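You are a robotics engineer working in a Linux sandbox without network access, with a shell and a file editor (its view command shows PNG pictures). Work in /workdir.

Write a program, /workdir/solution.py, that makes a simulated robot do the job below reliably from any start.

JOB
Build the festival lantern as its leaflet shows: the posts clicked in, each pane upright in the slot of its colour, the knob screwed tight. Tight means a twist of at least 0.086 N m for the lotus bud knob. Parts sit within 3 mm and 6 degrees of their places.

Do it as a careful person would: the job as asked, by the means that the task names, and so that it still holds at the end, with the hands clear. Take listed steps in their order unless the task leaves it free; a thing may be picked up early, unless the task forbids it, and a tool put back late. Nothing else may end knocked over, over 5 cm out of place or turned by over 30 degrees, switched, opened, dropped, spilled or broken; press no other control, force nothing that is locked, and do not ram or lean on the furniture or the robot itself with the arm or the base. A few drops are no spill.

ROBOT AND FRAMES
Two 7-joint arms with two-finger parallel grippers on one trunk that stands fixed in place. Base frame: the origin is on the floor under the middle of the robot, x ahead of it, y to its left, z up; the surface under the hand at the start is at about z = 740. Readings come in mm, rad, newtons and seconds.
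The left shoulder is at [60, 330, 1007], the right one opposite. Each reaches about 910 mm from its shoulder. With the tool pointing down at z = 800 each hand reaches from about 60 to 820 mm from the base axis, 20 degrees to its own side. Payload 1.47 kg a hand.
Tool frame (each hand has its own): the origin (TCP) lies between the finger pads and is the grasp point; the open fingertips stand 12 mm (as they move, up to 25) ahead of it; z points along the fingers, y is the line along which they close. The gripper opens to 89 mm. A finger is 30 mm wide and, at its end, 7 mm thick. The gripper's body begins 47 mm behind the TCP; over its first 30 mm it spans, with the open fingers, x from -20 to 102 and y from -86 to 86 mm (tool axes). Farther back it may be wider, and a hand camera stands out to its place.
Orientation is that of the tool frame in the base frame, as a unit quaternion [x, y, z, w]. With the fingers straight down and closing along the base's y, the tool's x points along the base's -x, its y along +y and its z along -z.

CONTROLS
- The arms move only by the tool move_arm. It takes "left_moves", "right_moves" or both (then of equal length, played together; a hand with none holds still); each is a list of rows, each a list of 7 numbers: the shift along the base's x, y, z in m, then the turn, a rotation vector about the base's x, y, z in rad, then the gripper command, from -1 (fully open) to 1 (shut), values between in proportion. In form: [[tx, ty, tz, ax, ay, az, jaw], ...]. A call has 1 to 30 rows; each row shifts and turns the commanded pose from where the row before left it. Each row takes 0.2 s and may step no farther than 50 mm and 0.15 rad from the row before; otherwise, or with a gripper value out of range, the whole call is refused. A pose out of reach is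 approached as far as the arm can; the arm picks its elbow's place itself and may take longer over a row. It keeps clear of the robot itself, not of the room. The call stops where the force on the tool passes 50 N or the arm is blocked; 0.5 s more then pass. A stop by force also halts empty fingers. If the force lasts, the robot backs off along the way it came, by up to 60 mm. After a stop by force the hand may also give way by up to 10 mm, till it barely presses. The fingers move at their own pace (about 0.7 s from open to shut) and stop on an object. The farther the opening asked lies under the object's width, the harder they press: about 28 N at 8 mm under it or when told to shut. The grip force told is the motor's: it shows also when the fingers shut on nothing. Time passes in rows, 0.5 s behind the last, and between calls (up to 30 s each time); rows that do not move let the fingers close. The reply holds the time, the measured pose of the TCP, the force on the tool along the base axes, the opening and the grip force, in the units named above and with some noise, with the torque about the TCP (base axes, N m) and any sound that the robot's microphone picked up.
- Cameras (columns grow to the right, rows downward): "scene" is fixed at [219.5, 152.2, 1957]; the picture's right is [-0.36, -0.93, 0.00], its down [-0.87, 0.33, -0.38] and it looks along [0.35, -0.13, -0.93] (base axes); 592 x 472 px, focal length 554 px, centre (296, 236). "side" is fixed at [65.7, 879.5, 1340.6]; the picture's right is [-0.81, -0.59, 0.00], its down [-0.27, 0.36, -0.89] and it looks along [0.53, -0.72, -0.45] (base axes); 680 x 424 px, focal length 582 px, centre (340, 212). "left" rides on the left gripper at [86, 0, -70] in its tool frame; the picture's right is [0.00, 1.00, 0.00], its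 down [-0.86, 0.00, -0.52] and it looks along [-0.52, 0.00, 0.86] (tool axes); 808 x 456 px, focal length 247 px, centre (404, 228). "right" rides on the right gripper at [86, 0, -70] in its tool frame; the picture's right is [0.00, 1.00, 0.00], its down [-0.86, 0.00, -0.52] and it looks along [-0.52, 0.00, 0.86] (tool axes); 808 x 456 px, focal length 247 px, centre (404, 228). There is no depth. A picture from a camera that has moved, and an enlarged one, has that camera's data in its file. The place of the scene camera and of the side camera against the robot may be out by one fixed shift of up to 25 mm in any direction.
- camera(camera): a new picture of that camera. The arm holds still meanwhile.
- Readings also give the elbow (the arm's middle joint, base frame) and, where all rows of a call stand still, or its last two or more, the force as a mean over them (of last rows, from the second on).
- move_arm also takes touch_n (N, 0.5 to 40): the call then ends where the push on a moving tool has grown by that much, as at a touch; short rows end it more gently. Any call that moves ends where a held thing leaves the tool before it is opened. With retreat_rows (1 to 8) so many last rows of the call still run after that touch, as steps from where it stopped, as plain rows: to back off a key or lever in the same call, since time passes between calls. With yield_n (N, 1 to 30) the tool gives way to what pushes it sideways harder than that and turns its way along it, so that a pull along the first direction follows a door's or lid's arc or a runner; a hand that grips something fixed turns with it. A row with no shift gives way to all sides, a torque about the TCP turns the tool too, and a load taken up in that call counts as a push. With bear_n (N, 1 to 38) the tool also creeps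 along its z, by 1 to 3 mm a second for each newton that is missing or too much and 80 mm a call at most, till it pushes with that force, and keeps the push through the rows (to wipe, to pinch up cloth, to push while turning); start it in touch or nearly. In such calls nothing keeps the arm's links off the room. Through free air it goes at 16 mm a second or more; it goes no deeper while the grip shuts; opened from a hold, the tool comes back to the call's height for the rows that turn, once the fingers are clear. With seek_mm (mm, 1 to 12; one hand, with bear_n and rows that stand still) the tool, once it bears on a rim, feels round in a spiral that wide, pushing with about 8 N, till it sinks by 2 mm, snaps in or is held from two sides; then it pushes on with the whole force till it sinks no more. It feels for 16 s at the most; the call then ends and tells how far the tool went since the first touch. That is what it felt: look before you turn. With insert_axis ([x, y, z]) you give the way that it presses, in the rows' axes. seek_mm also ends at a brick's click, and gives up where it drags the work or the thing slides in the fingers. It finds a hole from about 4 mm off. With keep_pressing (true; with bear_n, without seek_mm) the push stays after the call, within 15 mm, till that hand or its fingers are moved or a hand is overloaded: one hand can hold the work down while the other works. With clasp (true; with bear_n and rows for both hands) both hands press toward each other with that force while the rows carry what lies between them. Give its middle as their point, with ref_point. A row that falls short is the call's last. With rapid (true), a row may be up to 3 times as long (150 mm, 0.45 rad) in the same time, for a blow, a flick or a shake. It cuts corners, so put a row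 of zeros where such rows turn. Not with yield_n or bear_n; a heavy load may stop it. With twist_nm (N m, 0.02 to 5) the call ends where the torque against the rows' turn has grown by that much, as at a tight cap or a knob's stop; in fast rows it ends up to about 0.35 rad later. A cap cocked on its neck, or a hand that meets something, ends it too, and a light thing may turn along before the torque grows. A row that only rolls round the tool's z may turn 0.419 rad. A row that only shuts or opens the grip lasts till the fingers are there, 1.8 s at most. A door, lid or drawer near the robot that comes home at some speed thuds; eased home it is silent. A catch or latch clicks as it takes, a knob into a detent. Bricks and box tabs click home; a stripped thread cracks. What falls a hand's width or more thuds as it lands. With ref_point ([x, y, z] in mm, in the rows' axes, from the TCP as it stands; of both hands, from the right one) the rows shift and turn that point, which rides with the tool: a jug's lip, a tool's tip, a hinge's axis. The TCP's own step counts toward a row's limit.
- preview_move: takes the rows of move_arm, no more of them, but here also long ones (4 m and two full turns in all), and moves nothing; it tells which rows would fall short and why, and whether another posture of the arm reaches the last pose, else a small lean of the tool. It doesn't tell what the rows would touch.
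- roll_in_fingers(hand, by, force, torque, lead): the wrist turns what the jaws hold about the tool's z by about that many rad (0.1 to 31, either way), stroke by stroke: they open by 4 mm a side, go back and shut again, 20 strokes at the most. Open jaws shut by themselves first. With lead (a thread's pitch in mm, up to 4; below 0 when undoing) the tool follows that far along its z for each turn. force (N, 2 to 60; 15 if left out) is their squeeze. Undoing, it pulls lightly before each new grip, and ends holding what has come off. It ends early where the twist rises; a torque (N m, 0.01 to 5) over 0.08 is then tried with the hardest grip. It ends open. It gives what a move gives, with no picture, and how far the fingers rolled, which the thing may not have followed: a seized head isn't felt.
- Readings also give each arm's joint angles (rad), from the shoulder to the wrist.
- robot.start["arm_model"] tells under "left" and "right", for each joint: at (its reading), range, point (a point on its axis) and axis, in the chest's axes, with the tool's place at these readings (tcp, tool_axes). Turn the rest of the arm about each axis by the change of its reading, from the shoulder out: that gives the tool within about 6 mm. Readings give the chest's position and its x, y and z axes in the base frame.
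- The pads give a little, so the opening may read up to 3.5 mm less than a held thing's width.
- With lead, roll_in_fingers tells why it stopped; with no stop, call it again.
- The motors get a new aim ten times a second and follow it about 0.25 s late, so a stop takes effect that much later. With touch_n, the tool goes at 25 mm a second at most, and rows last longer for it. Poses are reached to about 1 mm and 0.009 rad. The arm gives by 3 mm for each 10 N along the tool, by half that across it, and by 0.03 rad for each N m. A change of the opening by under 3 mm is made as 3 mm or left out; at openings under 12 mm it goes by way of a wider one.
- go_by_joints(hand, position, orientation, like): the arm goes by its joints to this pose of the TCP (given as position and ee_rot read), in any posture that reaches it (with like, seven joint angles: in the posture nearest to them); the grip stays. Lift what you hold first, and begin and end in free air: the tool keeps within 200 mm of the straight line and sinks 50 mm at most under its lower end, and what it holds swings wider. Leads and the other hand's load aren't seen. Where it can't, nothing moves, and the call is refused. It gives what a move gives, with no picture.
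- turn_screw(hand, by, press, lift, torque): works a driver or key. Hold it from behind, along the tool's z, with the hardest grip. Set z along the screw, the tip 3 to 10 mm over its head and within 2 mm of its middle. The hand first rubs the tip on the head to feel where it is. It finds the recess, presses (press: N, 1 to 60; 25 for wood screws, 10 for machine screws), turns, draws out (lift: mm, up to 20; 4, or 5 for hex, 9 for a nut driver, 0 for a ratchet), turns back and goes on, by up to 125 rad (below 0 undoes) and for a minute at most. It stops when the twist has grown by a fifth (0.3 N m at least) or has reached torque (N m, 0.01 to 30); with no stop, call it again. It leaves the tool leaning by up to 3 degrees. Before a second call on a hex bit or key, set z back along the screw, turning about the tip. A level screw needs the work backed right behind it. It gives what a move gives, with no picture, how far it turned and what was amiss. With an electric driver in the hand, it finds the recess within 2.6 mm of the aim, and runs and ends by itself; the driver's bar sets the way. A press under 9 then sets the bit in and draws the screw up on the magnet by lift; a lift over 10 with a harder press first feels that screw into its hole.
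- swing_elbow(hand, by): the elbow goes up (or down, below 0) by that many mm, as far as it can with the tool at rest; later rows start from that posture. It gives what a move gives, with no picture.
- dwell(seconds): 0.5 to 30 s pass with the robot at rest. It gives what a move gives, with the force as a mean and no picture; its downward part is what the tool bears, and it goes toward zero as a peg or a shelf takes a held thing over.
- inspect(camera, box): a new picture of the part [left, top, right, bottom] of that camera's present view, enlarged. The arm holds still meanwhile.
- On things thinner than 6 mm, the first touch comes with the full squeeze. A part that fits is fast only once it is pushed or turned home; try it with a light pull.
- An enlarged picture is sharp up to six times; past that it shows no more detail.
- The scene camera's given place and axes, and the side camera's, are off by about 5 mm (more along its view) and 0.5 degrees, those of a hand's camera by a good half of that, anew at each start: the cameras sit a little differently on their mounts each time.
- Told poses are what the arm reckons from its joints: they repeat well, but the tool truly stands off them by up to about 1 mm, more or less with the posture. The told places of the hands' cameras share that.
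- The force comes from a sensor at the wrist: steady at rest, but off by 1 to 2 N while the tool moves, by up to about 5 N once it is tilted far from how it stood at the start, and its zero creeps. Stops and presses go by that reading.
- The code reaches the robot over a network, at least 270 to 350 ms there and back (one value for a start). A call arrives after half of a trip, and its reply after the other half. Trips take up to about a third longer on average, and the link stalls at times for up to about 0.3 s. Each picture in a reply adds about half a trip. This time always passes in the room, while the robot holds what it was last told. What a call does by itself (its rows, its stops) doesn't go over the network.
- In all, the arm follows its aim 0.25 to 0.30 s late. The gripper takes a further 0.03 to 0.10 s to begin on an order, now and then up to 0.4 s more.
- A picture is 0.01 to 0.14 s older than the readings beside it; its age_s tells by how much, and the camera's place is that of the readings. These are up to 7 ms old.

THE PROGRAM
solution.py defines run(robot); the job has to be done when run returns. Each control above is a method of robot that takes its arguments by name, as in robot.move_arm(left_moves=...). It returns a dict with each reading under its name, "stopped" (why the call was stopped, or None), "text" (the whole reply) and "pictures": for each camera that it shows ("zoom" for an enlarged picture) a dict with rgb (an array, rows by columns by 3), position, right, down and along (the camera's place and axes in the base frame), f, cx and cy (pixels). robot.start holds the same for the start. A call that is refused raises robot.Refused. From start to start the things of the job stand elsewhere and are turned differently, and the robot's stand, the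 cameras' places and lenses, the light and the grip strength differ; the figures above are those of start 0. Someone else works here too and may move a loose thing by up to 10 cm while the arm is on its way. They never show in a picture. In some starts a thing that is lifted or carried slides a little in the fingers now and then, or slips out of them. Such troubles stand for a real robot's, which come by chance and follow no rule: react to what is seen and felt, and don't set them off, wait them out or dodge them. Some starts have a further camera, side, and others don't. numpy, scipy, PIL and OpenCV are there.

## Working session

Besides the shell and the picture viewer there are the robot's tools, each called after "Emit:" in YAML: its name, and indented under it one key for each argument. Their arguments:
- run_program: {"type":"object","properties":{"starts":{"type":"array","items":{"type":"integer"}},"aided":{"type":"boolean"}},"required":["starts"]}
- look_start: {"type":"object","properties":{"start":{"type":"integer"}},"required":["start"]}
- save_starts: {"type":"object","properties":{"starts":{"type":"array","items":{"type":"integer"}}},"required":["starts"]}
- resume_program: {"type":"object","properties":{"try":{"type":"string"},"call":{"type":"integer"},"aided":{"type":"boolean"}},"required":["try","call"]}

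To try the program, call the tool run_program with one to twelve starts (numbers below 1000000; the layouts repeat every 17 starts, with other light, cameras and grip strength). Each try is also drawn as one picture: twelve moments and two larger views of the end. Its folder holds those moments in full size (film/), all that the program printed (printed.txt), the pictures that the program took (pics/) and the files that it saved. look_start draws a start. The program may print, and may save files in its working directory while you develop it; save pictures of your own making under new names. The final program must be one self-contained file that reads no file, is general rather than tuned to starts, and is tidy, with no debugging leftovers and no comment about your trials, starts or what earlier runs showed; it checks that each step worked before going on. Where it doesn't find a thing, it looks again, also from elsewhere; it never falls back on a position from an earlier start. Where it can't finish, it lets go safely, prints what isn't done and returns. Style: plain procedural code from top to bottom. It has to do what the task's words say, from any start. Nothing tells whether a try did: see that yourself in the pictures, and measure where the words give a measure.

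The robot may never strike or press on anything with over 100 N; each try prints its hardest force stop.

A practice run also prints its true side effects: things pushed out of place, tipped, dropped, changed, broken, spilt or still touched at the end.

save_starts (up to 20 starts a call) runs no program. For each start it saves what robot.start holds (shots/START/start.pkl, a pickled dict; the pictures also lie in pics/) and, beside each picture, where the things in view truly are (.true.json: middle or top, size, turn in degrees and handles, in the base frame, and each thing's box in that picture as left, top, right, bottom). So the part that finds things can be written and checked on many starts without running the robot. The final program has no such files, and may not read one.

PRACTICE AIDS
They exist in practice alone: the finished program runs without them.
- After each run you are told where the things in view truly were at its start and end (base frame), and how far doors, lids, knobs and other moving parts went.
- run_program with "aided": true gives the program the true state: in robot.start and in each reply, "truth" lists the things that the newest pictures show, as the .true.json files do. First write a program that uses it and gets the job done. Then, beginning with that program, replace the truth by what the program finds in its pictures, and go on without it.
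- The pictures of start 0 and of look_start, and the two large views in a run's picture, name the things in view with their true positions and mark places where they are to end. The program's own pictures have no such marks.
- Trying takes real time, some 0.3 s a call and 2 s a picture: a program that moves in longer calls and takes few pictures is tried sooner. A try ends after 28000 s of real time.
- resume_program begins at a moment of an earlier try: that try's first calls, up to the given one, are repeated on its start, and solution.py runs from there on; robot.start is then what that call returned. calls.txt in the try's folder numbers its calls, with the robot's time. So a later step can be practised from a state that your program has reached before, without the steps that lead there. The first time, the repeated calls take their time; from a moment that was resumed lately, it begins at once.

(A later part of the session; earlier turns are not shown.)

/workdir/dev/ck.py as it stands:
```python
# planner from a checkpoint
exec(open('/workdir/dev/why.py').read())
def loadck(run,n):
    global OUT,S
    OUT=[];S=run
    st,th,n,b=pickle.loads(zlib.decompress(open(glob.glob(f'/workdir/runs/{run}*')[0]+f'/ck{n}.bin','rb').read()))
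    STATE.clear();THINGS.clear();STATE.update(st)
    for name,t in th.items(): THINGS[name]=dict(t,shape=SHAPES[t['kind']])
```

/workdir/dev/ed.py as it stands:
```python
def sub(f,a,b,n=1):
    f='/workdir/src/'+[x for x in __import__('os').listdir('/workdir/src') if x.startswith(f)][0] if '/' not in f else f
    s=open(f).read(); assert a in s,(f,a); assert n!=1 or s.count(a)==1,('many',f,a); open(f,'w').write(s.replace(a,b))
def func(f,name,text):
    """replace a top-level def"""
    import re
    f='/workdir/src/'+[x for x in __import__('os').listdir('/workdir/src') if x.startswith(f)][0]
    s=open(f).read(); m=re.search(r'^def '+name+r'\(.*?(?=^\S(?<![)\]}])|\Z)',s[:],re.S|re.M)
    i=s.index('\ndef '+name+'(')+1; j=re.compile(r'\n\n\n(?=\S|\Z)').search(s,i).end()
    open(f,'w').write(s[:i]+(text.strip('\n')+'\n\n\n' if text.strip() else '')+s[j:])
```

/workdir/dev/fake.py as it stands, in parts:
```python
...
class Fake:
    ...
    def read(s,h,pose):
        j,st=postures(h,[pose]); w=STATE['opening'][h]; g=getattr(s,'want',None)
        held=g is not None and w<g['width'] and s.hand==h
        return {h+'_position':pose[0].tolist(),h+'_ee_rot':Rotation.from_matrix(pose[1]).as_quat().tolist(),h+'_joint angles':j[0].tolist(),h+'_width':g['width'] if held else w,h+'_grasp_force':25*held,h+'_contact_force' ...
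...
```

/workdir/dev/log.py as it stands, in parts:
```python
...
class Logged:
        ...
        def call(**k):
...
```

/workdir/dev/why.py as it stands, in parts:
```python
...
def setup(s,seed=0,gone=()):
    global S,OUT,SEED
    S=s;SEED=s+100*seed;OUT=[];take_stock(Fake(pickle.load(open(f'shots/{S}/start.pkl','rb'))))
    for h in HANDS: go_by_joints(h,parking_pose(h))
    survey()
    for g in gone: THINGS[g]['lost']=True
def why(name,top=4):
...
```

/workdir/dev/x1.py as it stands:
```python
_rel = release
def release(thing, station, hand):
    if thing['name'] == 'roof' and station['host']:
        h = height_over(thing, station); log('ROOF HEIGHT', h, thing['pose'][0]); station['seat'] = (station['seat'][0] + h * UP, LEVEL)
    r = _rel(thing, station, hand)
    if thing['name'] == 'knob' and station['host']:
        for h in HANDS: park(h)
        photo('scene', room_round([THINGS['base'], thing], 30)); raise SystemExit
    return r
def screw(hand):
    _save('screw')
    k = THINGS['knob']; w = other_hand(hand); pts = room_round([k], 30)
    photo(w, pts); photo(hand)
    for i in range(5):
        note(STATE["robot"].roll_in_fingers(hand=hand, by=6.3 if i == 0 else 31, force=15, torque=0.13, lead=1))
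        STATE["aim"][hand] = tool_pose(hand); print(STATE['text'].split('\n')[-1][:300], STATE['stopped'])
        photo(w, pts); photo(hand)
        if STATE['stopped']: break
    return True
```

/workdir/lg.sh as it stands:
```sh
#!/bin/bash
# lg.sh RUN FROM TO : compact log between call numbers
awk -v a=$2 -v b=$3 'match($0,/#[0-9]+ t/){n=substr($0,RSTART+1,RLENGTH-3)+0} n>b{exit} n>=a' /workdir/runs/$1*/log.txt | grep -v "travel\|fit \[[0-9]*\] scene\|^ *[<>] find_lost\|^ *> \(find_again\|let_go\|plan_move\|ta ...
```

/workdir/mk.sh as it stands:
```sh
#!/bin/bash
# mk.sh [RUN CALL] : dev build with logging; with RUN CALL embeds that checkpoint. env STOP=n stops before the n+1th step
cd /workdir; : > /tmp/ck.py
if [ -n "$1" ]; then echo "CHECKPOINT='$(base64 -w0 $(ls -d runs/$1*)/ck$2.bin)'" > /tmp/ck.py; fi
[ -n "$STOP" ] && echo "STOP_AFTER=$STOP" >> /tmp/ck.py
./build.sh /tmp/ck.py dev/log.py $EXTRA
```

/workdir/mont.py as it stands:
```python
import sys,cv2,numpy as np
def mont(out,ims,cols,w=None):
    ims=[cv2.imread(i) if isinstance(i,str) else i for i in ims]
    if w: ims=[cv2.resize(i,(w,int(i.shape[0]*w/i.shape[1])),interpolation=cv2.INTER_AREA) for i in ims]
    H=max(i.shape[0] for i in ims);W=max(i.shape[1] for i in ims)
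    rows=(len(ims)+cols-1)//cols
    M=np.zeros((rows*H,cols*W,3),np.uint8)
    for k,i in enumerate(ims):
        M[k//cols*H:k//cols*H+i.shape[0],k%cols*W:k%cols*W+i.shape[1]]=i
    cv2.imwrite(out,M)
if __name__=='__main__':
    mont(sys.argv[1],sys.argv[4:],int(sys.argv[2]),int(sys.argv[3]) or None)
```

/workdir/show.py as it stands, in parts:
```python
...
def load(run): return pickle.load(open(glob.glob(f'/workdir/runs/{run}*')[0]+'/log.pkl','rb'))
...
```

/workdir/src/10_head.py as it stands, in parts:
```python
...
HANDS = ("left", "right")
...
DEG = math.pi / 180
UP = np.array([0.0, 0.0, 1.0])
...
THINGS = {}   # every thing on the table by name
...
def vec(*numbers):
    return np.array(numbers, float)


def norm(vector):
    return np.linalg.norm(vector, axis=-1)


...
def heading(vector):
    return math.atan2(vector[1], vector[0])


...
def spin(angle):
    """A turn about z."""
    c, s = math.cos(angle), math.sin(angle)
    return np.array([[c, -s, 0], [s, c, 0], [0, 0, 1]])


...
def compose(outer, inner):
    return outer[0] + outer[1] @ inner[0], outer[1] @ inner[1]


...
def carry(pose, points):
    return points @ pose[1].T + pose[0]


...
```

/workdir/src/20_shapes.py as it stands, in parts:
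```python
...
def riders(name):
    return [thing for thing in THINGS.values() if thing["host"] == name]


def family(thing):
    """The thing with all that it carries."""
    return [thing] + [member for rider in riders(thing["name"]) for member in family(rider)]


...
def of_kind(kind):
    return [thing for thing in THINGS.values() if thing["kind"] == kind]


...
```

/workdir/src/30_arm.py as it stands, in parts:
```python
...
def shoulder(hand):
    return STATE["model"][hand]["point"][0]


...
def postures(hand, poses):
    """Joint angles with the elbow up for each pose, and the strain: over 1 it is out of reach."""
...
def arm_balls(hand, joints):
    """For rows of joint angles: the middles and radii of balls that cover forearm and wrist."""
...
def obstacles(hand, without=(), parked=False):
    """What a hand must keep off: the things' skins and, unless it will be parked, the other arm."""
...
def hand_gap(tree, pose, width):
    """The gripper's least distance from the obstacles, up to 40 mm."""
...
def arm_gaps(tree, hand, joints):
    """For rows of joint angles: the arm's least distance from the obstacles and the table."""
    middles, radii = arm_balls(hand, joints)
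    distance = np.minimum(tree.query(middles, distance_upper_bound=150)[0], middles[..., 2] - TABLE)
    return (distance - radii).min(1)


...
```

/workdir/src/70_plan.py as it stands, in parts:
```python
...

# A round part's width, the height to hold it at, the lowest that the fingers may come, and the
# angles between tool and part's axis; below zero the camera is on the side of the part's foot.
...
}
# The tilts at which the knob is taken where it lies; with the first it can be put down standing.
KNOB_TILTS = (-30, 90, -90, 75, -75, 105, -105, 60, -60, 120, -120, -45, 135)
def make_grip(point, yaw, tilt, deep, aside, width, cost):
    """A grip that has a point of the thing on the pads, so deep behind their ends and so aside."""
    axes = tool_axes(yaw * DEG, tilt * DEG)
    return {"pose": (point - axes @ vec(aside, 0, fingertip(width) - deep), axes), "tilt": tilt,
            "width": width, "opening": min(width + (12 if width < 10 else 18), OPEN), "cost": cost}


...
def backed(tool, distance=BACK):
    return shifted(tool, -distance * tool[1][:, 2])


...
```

Emit:
resume_program:
  try: "012_start6"
  call: 1111

```text
start 6: the program ran to its end; ended at 1645 s after 0 calls; force stops 0; side effects: none; picture: runs/013_start6/film.png
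truly, at the start (base frame, mm): lantern base middle [589.0, 57.0, 756.0], turned -78.0 degrees; lantern lamp middle [566.0, 324.0, 790.0], turned 18.0 degrees; shadow drum middle [776.0, -39.0, 768.0], turned 29.0 degrees; carp pane middle [600.0, -161.0, 805.0], turned -75.0 degrees; star pane middle [702.0, -134.0, 805.0], turned -75.0 degrees; lotus pane middle [532.0, -178.0, 805.0], turned -75.0 degrees; moon pane middle [634.0, -152.0, 805.0], turned -75.0 degrees; hare pane middle [566.0, -170.0, 805.0], turned -75.0 degrees; drum pane middle [668.0, -143.0, 805.0], turned -75.0 degrees; top frame middle [606.0, 500.0, 772.0], turned 131.0 degrees; lantern roof middle [717.0, -413.0, 762.0], turned -78.0 degrees; lantern post middle [637.0, 274.0, 813.0], turned -72.0 degrees; lantern post middle [675.0, 286.0, 813.0], turned -72.0 degrees; lantern post middle [713.0, 299.0, 813.0], turned -72.0 degrees; lantern post middle [649.0, 236.0, 813.0], turned -72.0 degrees; lantern post middle [687.0, 248.0, 813.0], turned -72.0 degrees
truly, at the end (base frame, mm): lantern base middle [489.0, 27.0, 756.0], turned -85.0 degrees; lantern lamp middle [489.0, 27.0, 808.0], turned -21.0 degrees; shadow drum middle [490.0, 27.0, 822.0], turned 0.0 degrees; carp pane middle [420.0, 22.0, 817.0], turned -86.0 degrees; star pane middle [460.0, -35.0, 817.0], turned -25.0 degrees; lotus pane middle [532.0, -35.0, 817.0], turned -145.0 degrees; moon pane middle [558.0, 34.0, 817.0], turned -85.0 degrees; hare pane middle [519.0, 90.0, 817.0], turned 154.0 degrees; drum pane middle [450.0, 85.0, 817.0], turned -146.0 degrees; top frame middle [489.0, 27.0, 914.0], turned 94.0 degrees; lantern roof middle [717.0, -413.0, 762.0], turned -78.0 degrees; lantern post middle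 [561.0, -7.0, 826.0], turned -95.0 degrees; lantern post middle [555.0, 73.0, 826.0], turned -70.0 degrees; lantern post middle [482.0, 107.0, 826.0], turned -72.0 degrees; lantern post middle [495.0, -52.0, 826.0], turned -100.0 degrees; lantern post middle [423.0, -18.0, 826.0], turned -115.0 degrees
Traceback (most recent call last):
  File "solution.py", line 2174, in run
    try: _run(Logged(robot))
         ~~~~^^^^^^^^^^^^^^^
  File "solution.py", line 2056, in run
    undone = build()
  File "solution.py", line 2032, in build
    post = min(riders("block"), key=lambda post: norm(post["pose"][0] - shoulder("left")))
ValueError: min() iterable argument is empty

cpu 1s calls 1111 time 1643
```

```bash
cd /workdir && cat > /tmp/e.py <<'E'
exec(open('/workdir/dev/ed.py').read())
sub('90','''        post = min(riders("block"), key=lambda post: norm(post["pose"][0] - shoulder("left")))
''','''        post = min(of_kind("post"), key=lambda post: (post["host"] == "base",
                                                      norm(post["pose"][0] - shoulder("left"))))
''')
E
python3 /tmp/e.py; EXTRA=dev/x1.py ./mk.sh 012 1111; cat /tmp/fake0.txt
```

```text
0 21s sim499 OK [500. -10.] knobL60 lampL45 drumR50 baseL45 poL0 poL0 poL0 poL0 poL0 poL0 paR0 paR0 paR0 paR20e paR0 paR0 paR20e paR0 frameL0 roofR0 knobR0
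1 22s sim555 OK [450. -60.] knobL-75 knobL60 lampR45 drumR35 baseL45 poL0 poL0 poL0 poL0 poL0 poL0 paR0 paR0 paR0 paR20e paR0 paR0 paR0 frameL0 roofR0 knobR0
2 3s sim39 the shadow drum [527.  -4.] knobL60 lampL45
3 24s sim499 OK [480. -40.] knobR135 knobL60 lampR35 drumR35 baseL45 poL0 poL0 poL0 poL0 poL0 poL0 paR0 paR0 paR0 paR0 paR0 paR0 frameL0 roofR0 knobR0
4 23s sim562 OK [500. -10.] knobL105 knobR-30 lampL45 drumR0 baseL45 poL0 poL0 poL0 poL0 poL0 poL0 paR0 paR0 paR0 paR20e paR0 paR0 paR20e paR0 frameL0 roofR30 knobR0
5 24s sim531 OK [480. -40.] knobL90 knobL60 lampR35 drumR20 baseL45 poL0 poL0 poL0 poL0 poL0 poL0 paR0 paR0 paR0 paR20e paR0 paR0 paR0 frameL0 roofR0 knobR0
6 22s sim469 OK [490.  20.] knobL60 lampL35 drumL35 baseR45 poL0 poL0 poL0 poL0 poL0 poL0 paR0 paR0 paR0 paR0 paR0 paR0 frameL0 roofR0 knobR0
7 3s sim49 the shadow drum [611.  42.] knobR-30 lampL45
8 24s sim519 OK [520.  -6.] knobL60 lampR45 drumR35 poL0 poL0 poL0 poL0 poR45 poL0 poL30 poL0 paR0 paR0 paR0 paR0 paR0 paR0 frameL0 roofR15 knobR0
9 27s sim485 OK [490. -20.] knobR60 lampR55 drumL50 baseL45 poL0 poL0 poL0 poL0 poL0 poL0 paR0 paR0 paR0 paR0 paR0 paR0 frameL0 roofR15 knobL0
10 23s sim539 OK [450.   0.] knobL90 knobL60 lampR35 drumL35 baseR-45 poL0 poL0 poL0 poL0 poL0 poL0 paR0 paR0 paR0 paR0 paR0 paR0 frameL0 roofR0 knobL0
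11 1s sim20 the lamp [662. -20.] knobL60
12 3s sim45 the shadow drum [637. -18.] knobL60 lampL45
13 24s sim476 OK [510.   0.] knobL90 knobL60 lampR45 drumL0 baseL45 poL0 poL0 poL0 poL0 poL0 poL0 paR0 paR0 paR0 paR0 paR0 paR0 frameL0 roofR15 knobR0
14 30s sim516 OK [510.   0.] lampR45 drumR20 baseL45 poL0 poL0 poL0 poL0 poL0 poL0 paR0 paR15 paR0 paR35e paR0 paR0 paR30 frameL0 roofR0 knobL105 knobL60 knobR0
15 21s sim460 OK [510.  -0.] knobR60 lampL45 drumL20 baseL45 poL0 poL0 poL0 poL0 poL0 poL0 paR0 paR0 paR0 paR0 paR0 paR0 frameL0 roofR0 knobL0
16 22s sim502 OK [490.  20.] knobR-30 lampL45 drumL50 baseL45 poL0 poL0 poL0 poL0 poL0 poL0 paR0 paR0 paR0 paR20e paR0 paR0 paR15 frameL0 roofR0 knobR0
```

Emit:
resume_program:
  try: "012_start6"
  call: 1111

```text
start 6: the program ran to its end; ended at 1973 s after 97 calls; force stops 0; side effects: none; picture: runs/014_start6/film.png
truly, at the start (base frame, mm): lantern base middle [589.0, 57.0, 756.0], turned -78.0 degrees; lantern lamp middle [566.0, 324.0, 790.0], turned 18.0 degrees; shadow drum middle [776.0, -39.0, 768.0], turned 29.0 degrees; carp pane middle [600.0, -161.0, 805.0], turned -75.0 degrees; star pane middle [702.0, -134.0, 805.0], turned -75.0 degrees; lotus pane middle [532.0, -178.0, 805.0], turned -75.0 degrees; moon pane middle [634.0, -152.0, 805.0], turned -75.0 degrees; hare pane middle [566.0, -170.0, 805.0], turned -75.0 degrees; drum pane middle [668.0, -143.0, 805.0], turned -75.0 degrees; top frame middle [606.0, 500.0, 772.0], turned 131.0 degrees; lantern roof middle [717.0, -413.0, 762.0], turned -78.0 degrees; lantern post middle [637.0, 274.0, 813.0], turned -72.0 degrees; lantern post middle [675.0, 286.0, 813.0], turned -72.0 degrees; lantern post middle [713.0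, 299.0, 813.0], turned -72.0 degrees; lantern post middle [649.0, 236.0, 813.0], turned -72.0 degrees; lantern post middle [687.0, 248.0, 813.0], turned -72.0 degrees
truly, at the end (base frame, mm): lantern base middle [488.0, 27.0, 756.0], turned -84.0 degrees; lantern lamp middle [489.0, 27.0, 808.0], turned -20.0 degrees; shadow drum middle [489.0, 26.0, 822.0], turned 1.0 degrees; carp pane middle [419.0, 20.0, 817.0], turned -85.0 degrees; star pane middle [460.0, -36.0, 817.0], turned -25.0 degrees; lotus pane middle [532.0, -35.0, 817.0], turned -144.0 degrees; moon pane middle [557.0, 34.0, 817.0], turned -84.0 degrees; hare pane middle [517.0, 90.0, 817.0], turned 155.0 degrees; drum pane middle [448.0, 84.0, 817.0], turned -145.0 degrees; top frame middle [488.0, 27.0, 914.0], turned 96.0 degrees; lantern roof middle [488.0, 27.0, 914.0], turned -24.0 degrees; lantern post middle [561.0, -6.0, 826.0], turned -94.0 degrees; lantern post middle [553.0, 73.0, 826.0], turned -69.0 degrees; lantern post middle [480.0, 106.0, 826.0], turned -71.0 degrees; lantern post middle [496.0, -53.0, 826.0], turned -99.0 degrees; lantern post middle [423.0, -20.0, 826.0], turned -114.0 degrees
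 roof ok #1111-1145 55s; strokes: 4 None
strokes: 7 None
stopped: the twist at the wrist rose to the torque asked for the twist at the wrist rose to the torque asked for
cpu 12s calls 1208 time 1973
```

```bash
cd /workdir; W=260 ./lg.sh 014 1111 1300 | grep -v "^[<>] \(look_at\|take\|grasp\|watch\|sits\|let_go\)\|^END\|^mount" | sed 's/ T \[[^]]*\]//' | awk '{ if ($0 ~ /roll_in/) print; else print substr($0,1,120)}' | tail -120
```

```text
#1113 t1651 l20 [330. 569.7 1069. ] F [0.2 -0.2 0.5] w 50.5 0.1 
#1114 t1655 r12 [715.7 -414.3 859.2] F [1.2 0.1 -0.9] w 54.1 0.0 
#1115 t1656 r1 [716.9 -413.5 859. ] F [1. 0.2 -0.8] w 54.1 0.1 
fit [5] right roof [717. -413.9 740.9] yaw 42.0 z [-0. -0.] moved [0.7 0.1 0.9] 0.3deg ev 0.96 0.83 400
#1117 t1658 r1 [717. -413.4 855.9] F [1.3 0.1 -1. ] w 54.1 0.0 
#1118 t1661 r2 T5 [717.1 -413.8 795.8] F [1.3 0.1 -0.6] w 54.1 0.1 
#1119 t1663 r1 [717.1 -413.8 796.2] F [1.1 -0.2 -0.5] w 34.6 22.0 
#1120 t1664 r1 T15 [717.2 -414.2 807.8] F [1.2 0.3 -1.2] w 34.6 22.2 
> put roof @frame 1.05
#1121 t1670 r23 [486.8 26.1 1009.3] F [1.3 0. -1.2] w 34.6 22.1 
#1122 t1672 r1 [489.1 26.4 1009.8] F [1. 0.1 -1.4] w 34.6 22.2 
#1123 t1674 l8 [320.8 298. 1019.5] F [0.1 -0.3 0.6] w 88.8 0.1 
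fit [6, 7, 8] right roof [488.8 26.7 954.8] yaw 94.3 z [-0.4 -0.2] moved [-0.2 -0.6 -0.2] 0.2deg ev 0.93 0.76 1200
fit [6, 7, 8] right base [488.8 27.1 740. ] yaw -25.5 z [0. -0.] moved [0.1 -0.4 -0. ] 0.1deg ev 0.90 0.64 251
> insert roof @frame 2.09
#1127 t1678 r1 T5 [489.2 27.3 988.8] F [1.2 0.1 -1.3] w 34.6 22.2 
fit [9, 10] right roof [488.8 26.9 933.7] yaw 94.8 z [0.2 -0.1] moved [0. 0. 0.4] 0.1deg ev 0.92 0.77 800
fit [9, 10] right base [488.8 27.1 740. ] yaw -25.5 z [0. -0.] moved [0. 0. 0.] 0.0deg ev 0.00 0.00 0
> enter roof @frame 2.09 [0. 0. 0.] [1.1 0. -1.2]
#1130 t1680 r1 [489.4 27.4 986.8] F [1.2 -0.1 -1.3] w 34.6 22.0 
#1131 t1682 r1 [489.5 27.5 985.7] F [1.4 -0.1 -0.7] w 34.6 21.7 
#1132 t1683 r1 [489.3 27.5 984.2] F [1.4 0. -1.3] w 34.6 21.8 
#1133 t1684 r1 [489.5 27.6 983.8] F [1.5 0.3 -1.2] w 34.6 21.7 
#1134 t1685 r1 [489.2 27.6 983.5] F [1.1 0.1 -1.3] w 34.6 20.9 
#1135 t1686 r1 [489.1 27.6 983.3] F [1.2 0.1 -1. ] w 34.6 21.6 
#1136 t1687 r1 [489.1 27.5 983.3] F [1.4 0.2 -1.6] w 34.6 22.1 
#1137 t1688 r1 [488.9 27.7 982.7] F [1.4 0.1 -1.3] w 34.6 22.3 
#1138 t1689 r1 [489. 27.8 981.5] F [1.4 0. -1.3] w 34.6 22.2 
#1139 t1690 r1 [488.7 27.7 980.1] F [1.2 0.1 -1.2] w 34.6 21.9 
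#1140 t1692 r1 [488.9 27.4 978.9] F [1.1 0.2 -1.5] w 34.6 22.3 
< enter True 
> lower roof @frame
#1141 t1696 r20 T3 [489.3 27.6 948.4] F [1.9 0.1 -0.2] w 34.3 21.4 STOP19 the force on the tool changed 
< lower True 
< insert True 
< put True (2s)
ROOF HEIGHT 5.994469505097527 [489.4 27.3 893.3]
> release roof @frame right
#1142 t1697 r1 [489.4 27.6 948.3] F [1.4 0.1 -0.8] w 53.5 0.0 
#1143 t1699 r2 [488.9 27.1 1013.7] F [1.4 -0.2 -0.9] w 53.5 0.0 
fit [11, 12] right base [489. 27. 740.] yaw -25.5 z [0. -0.] moved [0.1 -0.1 0. ] 0.1deg ev 0.94 0.66 251
fit [11, 12] right roof [489.2 27.3 893.3] yaw 94.4 z [-0. 0.1] moved [0.2 0.2 -0. ] 0.2deg ev 0.88 0.76 800
< release True 
< bring True (4s)
CHECKPOINT 1145 bring knob
> bring knob [@frame] screw
< plan_move [@None left grip60/26.6 0.00 5.76] 
#1147 t1707 r17 [329.9 -569.4 1069.5] F [1.2 -0.1 -0.7] w 53.5 0.1 
#1148 t1715 l30 [621.6 109.7 969.2] F [0.2 -0.4 0.8] w 45.2 0.1 
#1149 t1719 l15 [729. 43.1 830.6] F [0.3 -0.8 0.5] w 44.9 0.0 
#1150 t1720 l1 [726.9 43.9 830.6] F [0.1 -0.6 1. ] w 44.9 0.1 
fit [16] left knob [770.3 76.2 752. ] yaw -145.2 z [-47. -32.6] moved [-0.1 0.2 -0. ] 0.6deg ev 0.82 0.82 90
#1152 t1722 l1 [727.4 47.1 827.3] F [0.3 -0.7 0.4] w 45.2 0.0 
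#1153 t1723 l1 [727.6 47.2 825.5] F [0. -0.8 0.3] w 44.9 0.0 
#1154 t1726 l2 T5 [750.4 62. 772.7] F [0.2 -0.8 0.7] w 45.2 0.0 
#1155 t1728 l1 T5 [750.1 61.5 772.5] F [0.1 -0.5 0.5] w 44.9 0.1 
#1156 t1730 l1 [750.1 61.6 772.4] F [0. -0.5 0.7] w 26.7 24.2 
#1157 t1731 l1 T15 [748.9 61.4 784.1] F [0.4 -0.9 0.5] w 26.7 24.5 
> put knob @None 5.76
#1158 t1739 l30 [524. -351.3 906.4] F [0.2 -0.6 1.1] w 26.7 24.7 
#1159 t1741 l5 [524.3 -350.9 783. ] F [0.4 -0.7 0.7] w 26.7 24.6 
#1160 t1742 l1 [524.6 -349.7 780.4] F [0. -0.6 0.8] w 26.7 24.4 
> lower knob @None
#1161 t1744 l9 T3 [524.8 -350.3 766. ] F [0.2 0.2 3.6] w 26.7 25.1 
< lower True 
< put True 
> release knob @None left
#1162 t1746 l1 [524.3 -349.3 765.2] F [-0.6 -1. 2.6] w 43.9 0.0 
#1163 t1748 l2 [477.1 -319.4 798. ] F [0.1 -0.9 0.9] w 43.9 0.1 
< release True 
< plan_move [@frame right grip0/26.6 0.52 1.05] 
#1165 t1757 l30 [338.8 506.7 1061. ] F [0.1 -0.4 1. ] w 43.9 0.0 
#1166 t1759 l5 [327.8 569.1 1071.9] F [0. -0.2 1.2] w 43.9 0.1 
#1167 t1760 l1 [330.4 570. 1070.5] F [0.1 -0.4 0.4] w 43.9 0.0 
#1168 t1763 r11 [540.5 -360.3 835.1] F [1.2 0.3 -0.6] w 44.9 0.0 
fit [22] right knob [538.7 -360.9 739.8] yaw -33.6 z [0. 0.] moved [0.3 -0.1 -0.2] 0.0deg ev 0.87 0.72 90
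#1170 t1765 r1 [539.2 -360.6 831. ] F [1.6 0. -0.5] w 44.9 0.0 
#1171 t1768 r2 T5 [538.5 -360.3 770.2] F [1.4 0. -0.8] w 44.9 0.1 
#1172 t1770 r1 [538.8 -360.6 770.5] F [1.5 0.3 -0.8] w 26.7 21.8 
#1173 t1771 r1 T15 [538. -361.4 782.8] F [1.3 0.2 -0.7] w 26.7 22.7 
> put knob @frame 1.05
#1174 t1777 r19 [488.9 27. 991.7] F [1.5 0.6 -0.6] w 26.7 22.1 
#1175 t1783 l21 [564.3 336.2 932.5] F [0.3 0.1 1.1] w 88.4 0.1 
#1176 t1784 l1 [566.3 337.6 930.5] F [-0.1 -0.6 1. ] w 88.4 0.0 
fit [23, 24, 25] right knob [488.6 26.2 961. ] yaw 4.6 z [1.6 1.7] moved [-0.3 -0.7 -0. ] 2.4deg ev 0.91 0.58 277
fit [23, 24, 25] right base [488.1 26.6 739.4] yaw -25.7 z [0.2 0.1] moved [-0.8 -0.4 -0.6] 0.3deg ev 0.00 0.00 0
> insert knob @frame 0.52
#1180 t1787 r1 [488.6 26.5 991.7] F [1.3 0.6 -0.8] w 26.7 21.9 
#1181 t1788 r1 T5 [488.1 27.3 983.1] F [1.2 0.5 -0.7] w 26.7 22.2 
fit [26, 27] right knob [488.6 27.5 952.1] yaw 4.3 z [0.4 0.1] moved [0.1 -0. -0.4] 0.3deg ev 0.89 0.56 208
fit [26, 27] right base [488.7 27.3 739.8] yaw -25.9 z [0. -0.1] moved [0.6 0.7 -0.2] 0.2deg ev 0.00 0.00 0
> enter knob @frame 0.52 [0. 0. 0.] [1.3 0.6 -0.8]
#1184 t1791 r1 [488.1 26.7 980.9] F [1.6 0.5 -0.5] w 26.7 22.9 
#1185 t1792 r1 [488.2 26.9 980. ] F [1.4 0.2 -0.7] w 26.7 20.9 
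#1186 t1793 r1 [488.2 26.6 979.1] F [1.5 0.4 -0.5] w 26.7 21.6 
#1187 t1794 r1 [488.3 26.7 978.9] F [1.2 0.1 -0.3] w 26.7 21.9 
#1188 t1795 r1 [488.7 26.5 978. ] F [1.5 0. -0.5] w 26.7 21.7 
< enter True 
> lower knob @frame
#1189 t1796 r2 T3 [488.5 26.5 974.6] F [1.4 0.4 -0.7] w 26.7 21.7 
< lower True 
< insert True 
< put True 
CHECKPOINT 1189 screw
#1192 t1825 roll_in_fingers r0 {'by': 6.3, 'force': 15, 'torque': 0.13, 'lead': 1} [487.6 25.6 973.9] F [1.4 0.1 -0.4] w 38.9 0.2 fingers rolled: 6.301 | strokes: 4
#1195 t1889 roll_in_fingers r0 {'by': 31, 'force': 15, 'torque': 0.13, 'lead': 1} [487.7 25.2 974.3] F [1.5 -0.3 -0.3] w 39.6 0.1 fingers rolled: 18.151 | strokes: 7
#1198 t1957 roll_in_fingers r0 {'by': 31, 'force': 15, 'torque': 0.13, 'lead': 1} [487.1 26.2 976.1] F [0.9 0.4 -0.4] w 38.9 0.1 the twist at the wrist rose to the torque asked for fingers rolled: 13.91 | strokes: 7 | stopped: the twist at the 
> release knob @frame right
#1201 t1960 r1 [487.2 26.2 976.1] F [1.2 0.1 -0.4] w 44.9 0.0 
#1202 t1961 r2 [484.3 24.4 1041.1] F [1.5 -0.2 -0.7] w 44.9 0.0 
fit [28, 29] right base [488.4 27. 739.6] yaw -24.7 z [0. -0.1] moved [-0.3 -0.3 -0.2] 1.1deg ev 0.00 0.00 0
fit [28, 29] right knob [490.7 28.5 946.4] yaw 2.7 z [-0.4 -0.6] moved [1.9 1.7 0.4] 0.5deg ev 0.32 0.52 193
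< release False 
#1205 t1967 l21 [327.9 569.4 1072.6] F [0. -0.8 0.9] w 88.4 0.2 
#1206 t1968 l1 [330.1 569.7 1070.5] F [0.2 -0.1 1.2] w 88.4 0.1 
#1207 t1973 r17 [329.4 -569.6 1070.1] F [1.5 -0.1 -0.3] w 44.9 0.0 
```

```bash
cd /workdir && ls runs/014*/pics/*.png | tail -14; grep -n "roll_in" runs/014*/log.txt | cut -c150-900; python3 mont.py v/a.png 3 620 $(ls runs/014*/pics/*.png | tail -11 | sed -n '1p;3p;5p;7p;8p;11p')
```

```text
runs/014_start6/pics/1246_zoom.png
runs/014_start6/pics/1249_right.png
runs/014_start6/pics/1250_zoom.png
runs/014_start6/pics/1257_zoom.png
runs/014_start6/pics/1258_right.png
runs/014_start6/pics/1260_zoom.png
runs/014_start6/pics/1261_right.png
runs/014_start6/pics/1264_zoom.png
runs/014_start6/pics/1265_right.png
runs/014_start6/pics/1267_zoom.png
runs/014_start6/pics/1268_right.png
runs/014_start6/pics/1271_zoom.png
runs/014_start6/pics/1272_zoom.png
runs/014_start6/pics/1276_zoom.png
 0.2  fingers rolled: 6.301 | strokes: 4
0.1  fingers rolled: 18.151 | strokes: 7
0.1 the twist at the wrist rose to the torque asked for fingers rolled: 13.91 | strokes: 7 | stopped: the twist at the wrist rose to the torque asked for
```

View /workdir/v/a.png

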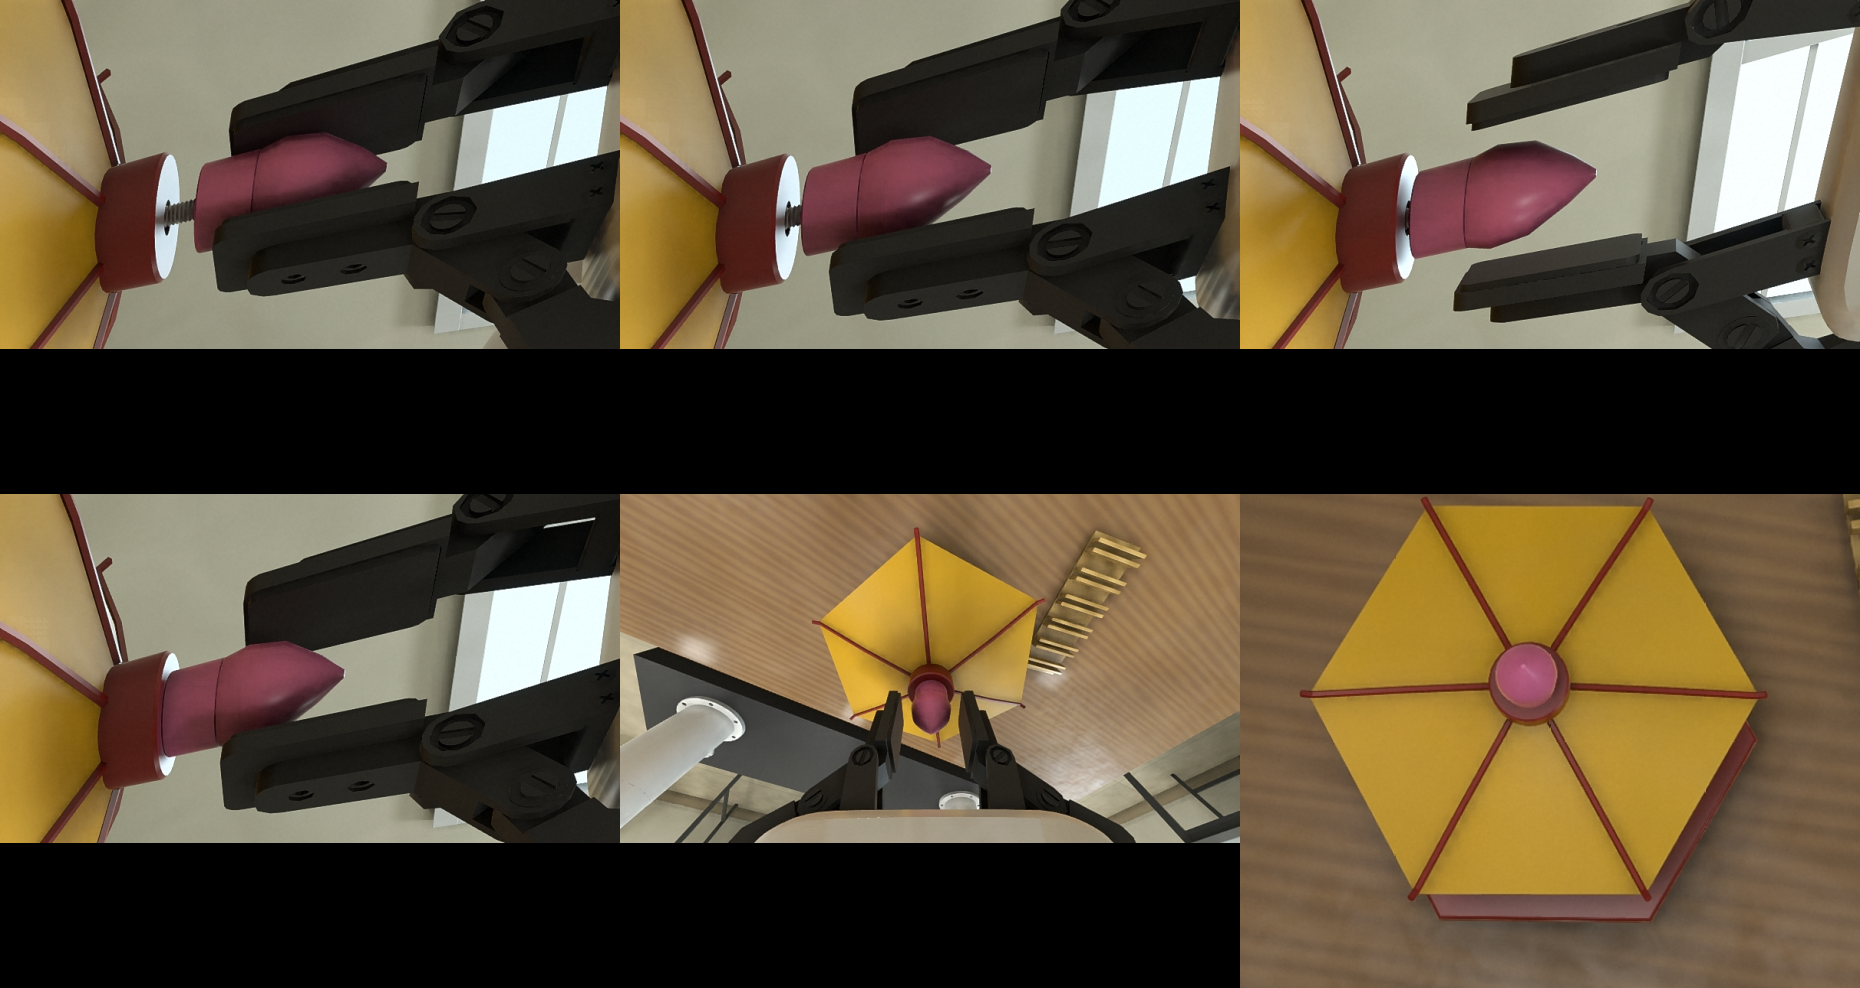

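```bash
cd /workdir
cat > /tmp/t.py <<'E'
exec(open('/workdir/dev/why.py').read())
P=pickle.load(open('data/layouts.pkl','rb'))
for s in (2,7,12):
    setup(s,0,('knob','lamp')); print({k:tuple(np.round(v).astype(int).tolist()) for k,v in P[s].items()}); why('drum',5)
setup(11,0,('knob',));print({k:tuple(np.round(v).astype(int).tolist()) for k,v in P[11].items()}); why('lamp',6)
E
python3 /tmp/t.py; python3 mont.py v/a.png 2 592 shots/2/pics/000_scene.png shots/7/pics/000_scene.png shots/12/pics/000_scene.png shots/11/pics/000_scene.png
```

```text
{'base': (527, -4, 175), 'lamp': (723, -84, 30), 'drum': (851, -113, -71), 'frame': (524, 340, 171), 'roof': (635, -391, -34), 'rack': (660, -164, -92), 'block': (650, 185, 0)}
2 drum [ 850.99 -112.98  768.  ] [ 0. -0.  1.]
    right 35 60 [0.9  0.56] [13.9  59.53] 0.8 [-0.32 -0.52] -0.6
    right 35 120 [0.98 0.67] [12.04 50.32] 0.1 [ 0.39 -0.47] 0.7
    right 35 52 [0.98 0.68] [23.27 68.57] 0.0 [-0.39 -0.47] -0.7
    right 35 68 [0.83 0.46] [ 5.56 52.61] 0.0 [-0.24 -0.56] -0.4
    right 35 112 [0.89 0.55] [ 5.79 47.29] 0.0 [ 0.32 -0.52] 0.5
{'base': (611, 42, -78), 'lamp': (805, 9, -93), 'drum': (922, -167, -81), 'frame': (716, 426, 89), 'roof': (676, -402, 16), 'rack': (660, -178, -78), 'block': (715, 229, 4)}
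7 drum [ 922.   -166.97  768.  ] [ 0. -0.  1.]
    right 62 112 [1.01 0.48] [-21.52   6.63] 7.4 [ 0.5  -0.96] 0.5
    right 62 105 [0.98 0.37] [-23.84 -12.  ] 8.0 [ 0.33 -1.03] 0.3
    right 50 98 [1.02 0.46] [-29.85  10.57] 0.1 [ 0.11 -0.87] 0.1
    right 50 82 [1.03 0.48] [-32.2    9.52] 0.0 [-0.18 -0.85] -0.2
    right 62 98 [0.98 0.35] [-30.44 -35.19] 0.0 [ 0.15 -1.07] 0.1
{'base': (637, -18, -85), 'lamp': (788, 111, -19), 'drum': (886, -172, -4), 'frame': (677, 385, -136), 'roof': (590, -405, 76), 'rack': (703, -209, -102), 'block': (649, 184, -3)}
12 drum [ 885.97 -172.    768.  ] [ 0. -0.  1.]
    right 50 338 [0.97 0.63] [14.85 62.05] 0.0 [-0.64 -0.59] -0.8
    right 50 345 [0.87 0.48] [ 6.18 42.82] 0.0 [-0.54 -0.69] -0.7
    right 35 0 [1.01 0.62] [ 6.77 51.83] 0.0 [-0.19 -0.58] -0.3
    right 50 338 [1.02 0.67] [ 9.56 58.68] 0.0 [-0.64 -0.6 ] -0.8
    right 50 345 [0.92 0.53] [ 1.46 41.06] 0.0 [-0.53 -0.69] -0.7
{'base': (662, -20, -8), 'lamp': (911, -120, 43), 'drum': (856, 19, 179), 'frame': (587, 479, 135), 'roof': (863, -407, 165), 'rack': (688, -231, -92), 'block': (694, 219, -8)}
11 lamp [ 911.03 -119.97  789.5 ] [0. 0. 1.]
    right 55 307 [1.03 0.59] [ 6.9  53.57] 33.5 [-0.49 -0.83] -0.5
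    right 65 307 [0.99 0.54] [-4.15 45.69] 24.2 [-0.59 -0.97] -0.5
    right 45 330 [1.04 0.52] [-4.95 34.57] 12.6 [-0.01 -0.79] -0.0
    right 55 315 [0.97 0.43] [-12.3   19.22] 18.0 [-0.34 -0.9 ] -0.4
    right 55 322 [0.95 0.36] [-23.41  -6.47] 3.5 [-0.18 -0.94] -0.2
    right 55 322 [1.02 0.43] [-24.03  -4.63] 10.7 [-0.18 -0.94] -0.2
```

View /workdir/v/a.png

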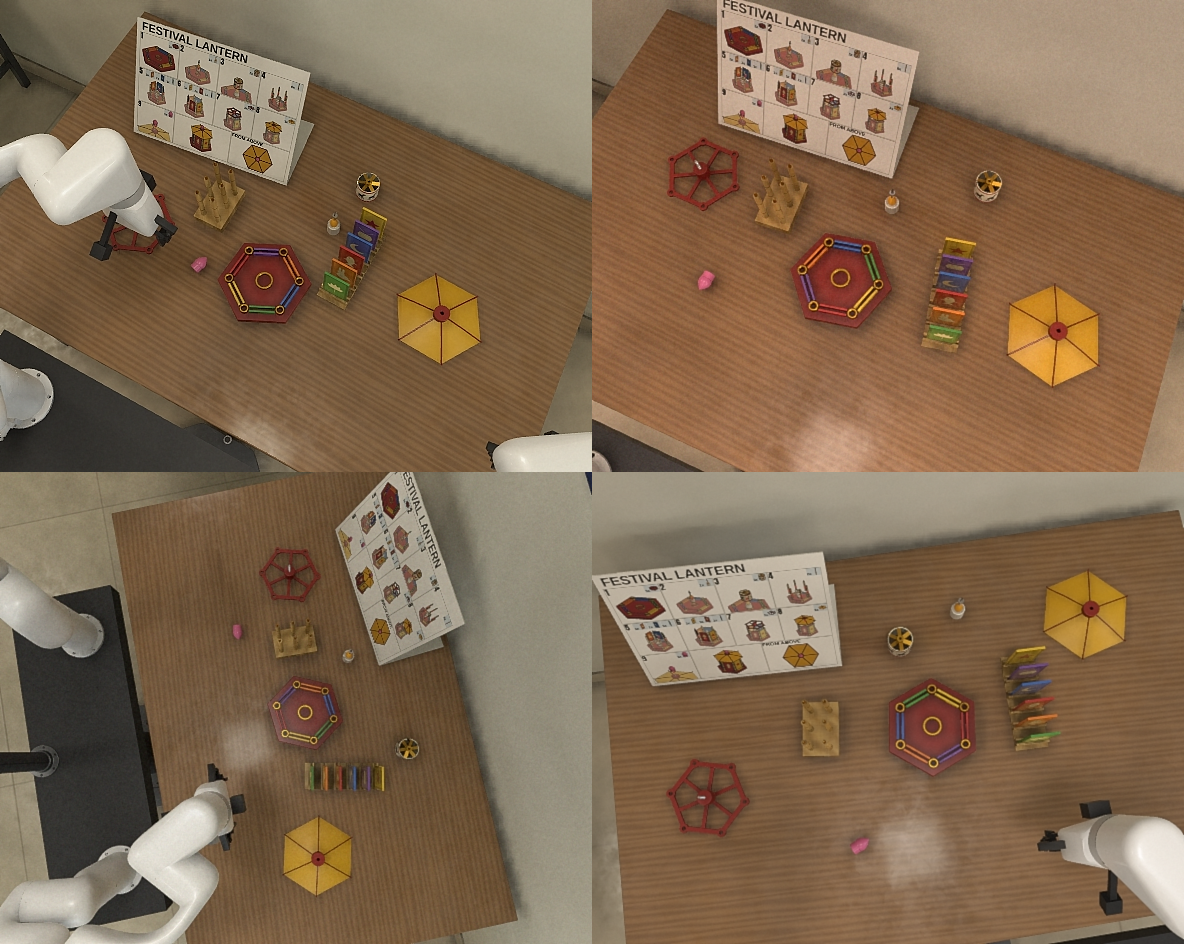

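```bash
cd /workdir && cat > /tmp/e.py <<'E'
exec(open('/workdir/dev/ed.py').read())
s=open('/workdir/src/70_plan.py').read()
i=s.index("# A round part's width"); j=s.index('# The tilts at which the knob')
s=s[:i]+'''# Where round parts are held: the width there, the height, the lowest that the fingers may come,
# a cost, and the angles between the tool and the part's axis.
ROUND_GRIPS = {
    "lamp": [(30, 22, 10.5, 0.0, (45, 35, 55, 65, 75, 90)), (5, 70, 59, 1.2, (45, 55, 65))],
    "drum": [(54, 27, 4, 0.0, (0, 20, 35, 50, 62, 72, 90)), (54, 44, 4, 1.0, (35, 43, 50, 57, 65))],
    "post": [(12, 115, 60, 0.0, (0, 15, 30, 45, 90))],
    "frame": [(32, 18, 9, 0.0, (0, 15, 30, 45)), (6, 52, 34, 1.5, (30, 45, 60))],
    "roof": [(36, 36, 30.5, 0.0, (0, 15, 30, 45))],
}
'''+s[j:]
open('/workdir/src/70_plan.py','w').write(s)
E
python3 /tmp/e.py; cat > /tmp/t.py <<'E'
exec(open('/workdir/dev/why.py').read())
def scan(name,cands):
    t=THINGS[name]; rows=[]
    for h in HANDS:
        tree=obstacles(h,family(t),parked=True)
        for (w,z,deep,aside) in cands:
          best=(-99,)
          for tilt in range(25,75,5):
            g=make_grip(z*UP,0,tilt,deep,aside,w,0)
            tools=[compose((t['pose'][0],spin(a*DEG)),g['pose']) for a in range(-90,91,6)]
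            tools=[x for x in tools if norm(carry(x,vec(0,0,-247))-shoulder(h))<740]
            if not tools: continue
            j,st=postures(h,tools); ag=arm_gaps(tree,h,j)
            for x,s_,a in zip(tools,st,ag):
                if s_<1 and a>best[0]:
                    m=min(a,min(hand_gap(tree,backed(x,b),g['opening']) for b in (0,30,65)))
                    if m>best[0]: best=(round(m,1),tilt,round(heading(x[1][:,2])/DEG),round(s_,2))
          if best[0]>-99: print('  ',h,(w,z,deep,aside),*best)
for s in (2,7,12):
    setup(s,0,('knob','lamp')); print(s); scan('drum',[(54,27,13,0),(54,44,13,0),(54,44,8,0),(54,44,8,-6),(14,54,4,-11)])
setup(11,0,('knob',)); scan('lamp',[(30,22,13,0),(30,27,8,-5),(5,70,8,-6),(5,88,6,-8)])
E
python3 /tmp/t.py
```

```text
2
   right (54, 27, 13, 0) 2.5 30 -12 0.97
   right (54, 44, 13, 0) 10.2 30 -6 0.91
   right (54, 44, 8, 0) 10.2 30 -6 0.89
   right (54, 44, 8, -6) 14.1 30 -12 0.98
   right (14, 54, 4, -11) 22.5 30 -12 0.98
7
   right (54, 27, 13, 0) -14.1 70 30 1.0
   right (54, 44, 13, 0) -1.0 70 36 0.99
   right (54, 44, 8, 0) 4.1 60 36 0.99
   right (54, 44, 8, -6) 2.5 65 36 0.98
   right (14, 54, 4, -11) 32.6 65 42 1.0
12
   right (54, 27, 13, 0) 0.0 35 -6 0.97
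   right (54, 44, 13, 0) 0.0 35 -6 0.95
   right (54, 44, 8, 0) 3.0 35 -12 0.97
   right (54, 44, 8, -6) 1.8 40 -12 0.9
   right (14, 54, 4, -11) 9.2 65 -36 0.99
   right (30, 22, 13, 0) -15.8 60 -6 0.99
   right (30, 27, 8, -5) 9.7 65 -12 0.99
   right (5, 70, 8, -6) 40.0 45 6 1.0
   right (5, 88, 6, -8) 40.0 45 6 0.98
```

```bash
cd /workdir && cat > /tmp/t.py <<'E'
exec(open('/workdir/dev/why.py').read())
def scan(name,cands):
    t=THINGS[name]; rows=[]
    for h in HANDS:
        tree=obstacles(h,family(t),parked=True)
        for (w,z,deep,aside) in cands:
          res=[]
          for tilt in range(25,85,5):
            g=make_grip(z*UP,0,tilt,deep,aside,w,0)
            tools=[compose((t['pose'][0],spin(a*DEG)),g['pose']) for a in range(-90,91,3)]
            tools=[x for x in tools if norm(carry(x,vec(0,0,-247))-shoulder(h))<740]
            if not tools: continue
            j,st=postures(h,tools); ag=arm_gaps(tree,h,j); m,r=arm_balls(h,j); which=(tree.query(m)[0]-r).argmin(1)
            for x,s_,a,wh in zip(tools,st,ag,which):
                if s_<1.02 and a>-5:
                    hg=[round(hand_gap(tree,backed(x,b),w+10)) for b in (0,30,65)]
                    res.append((round(min(a,hg[0]),1),tilt,round(heading(x[1][:,2])/DEG),round(s_,2),round(a),int(wh),hg))
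          for r in sorted(res)[::-1][:2]: print('  ',h,(w,z,deep,aside),*r)
for s in (7,12):
    setup(s,0,('knob','lamp')); print(s); scan('drum',[(54,44,8,0),(54,44,7,-8),(54,47,5,-10)])
E
python3 /tmp/t.py
```

```text
7
   right (54, 44, 8, 0) 16.6 65 39 1.01 17 6 [40, 28, 13]
   right (54, 44, 8, 0) 16.5 55 36 1.02 17 6 [40, 37, 11]
   right (54, 44, 7, -8) 18.9 65 39 1.01 19 8 [40, 30, 13]
   right (54, 44, 7, -8) 12.8 60 36 1.0 13 6 [40, 35, 8]
   right (54, 47, 5, -10) 26.7 60 39 1.02 27 6 [40, 34, 13]
   right (54, 47, 5, -10) 23.8 70 42 1.01 24 8 [40, 27, 20]
12
   right (54, 44, 8, 0) 7 35 -15 1.0 38 9 [7, 3, 3]
   right (54, 44, 8, 0) 5 40 -15 0.9 31 9 [5, 0, 0]
   right (54, 44, 7, -8) 7 40 -15 0.94 35 9 [7, 1, 2]
   right (54, 44, 7, -8) 7 40 -18 0.97 39 9 [7, 0, 0]
   right (54, 47, 5, -10) 7 40 -15 0.94 40 9 [7, 5, 5]
   right (54, 47, 5, -10) 7 40 -18 0.97 43 9 [7, 2, 3]
```

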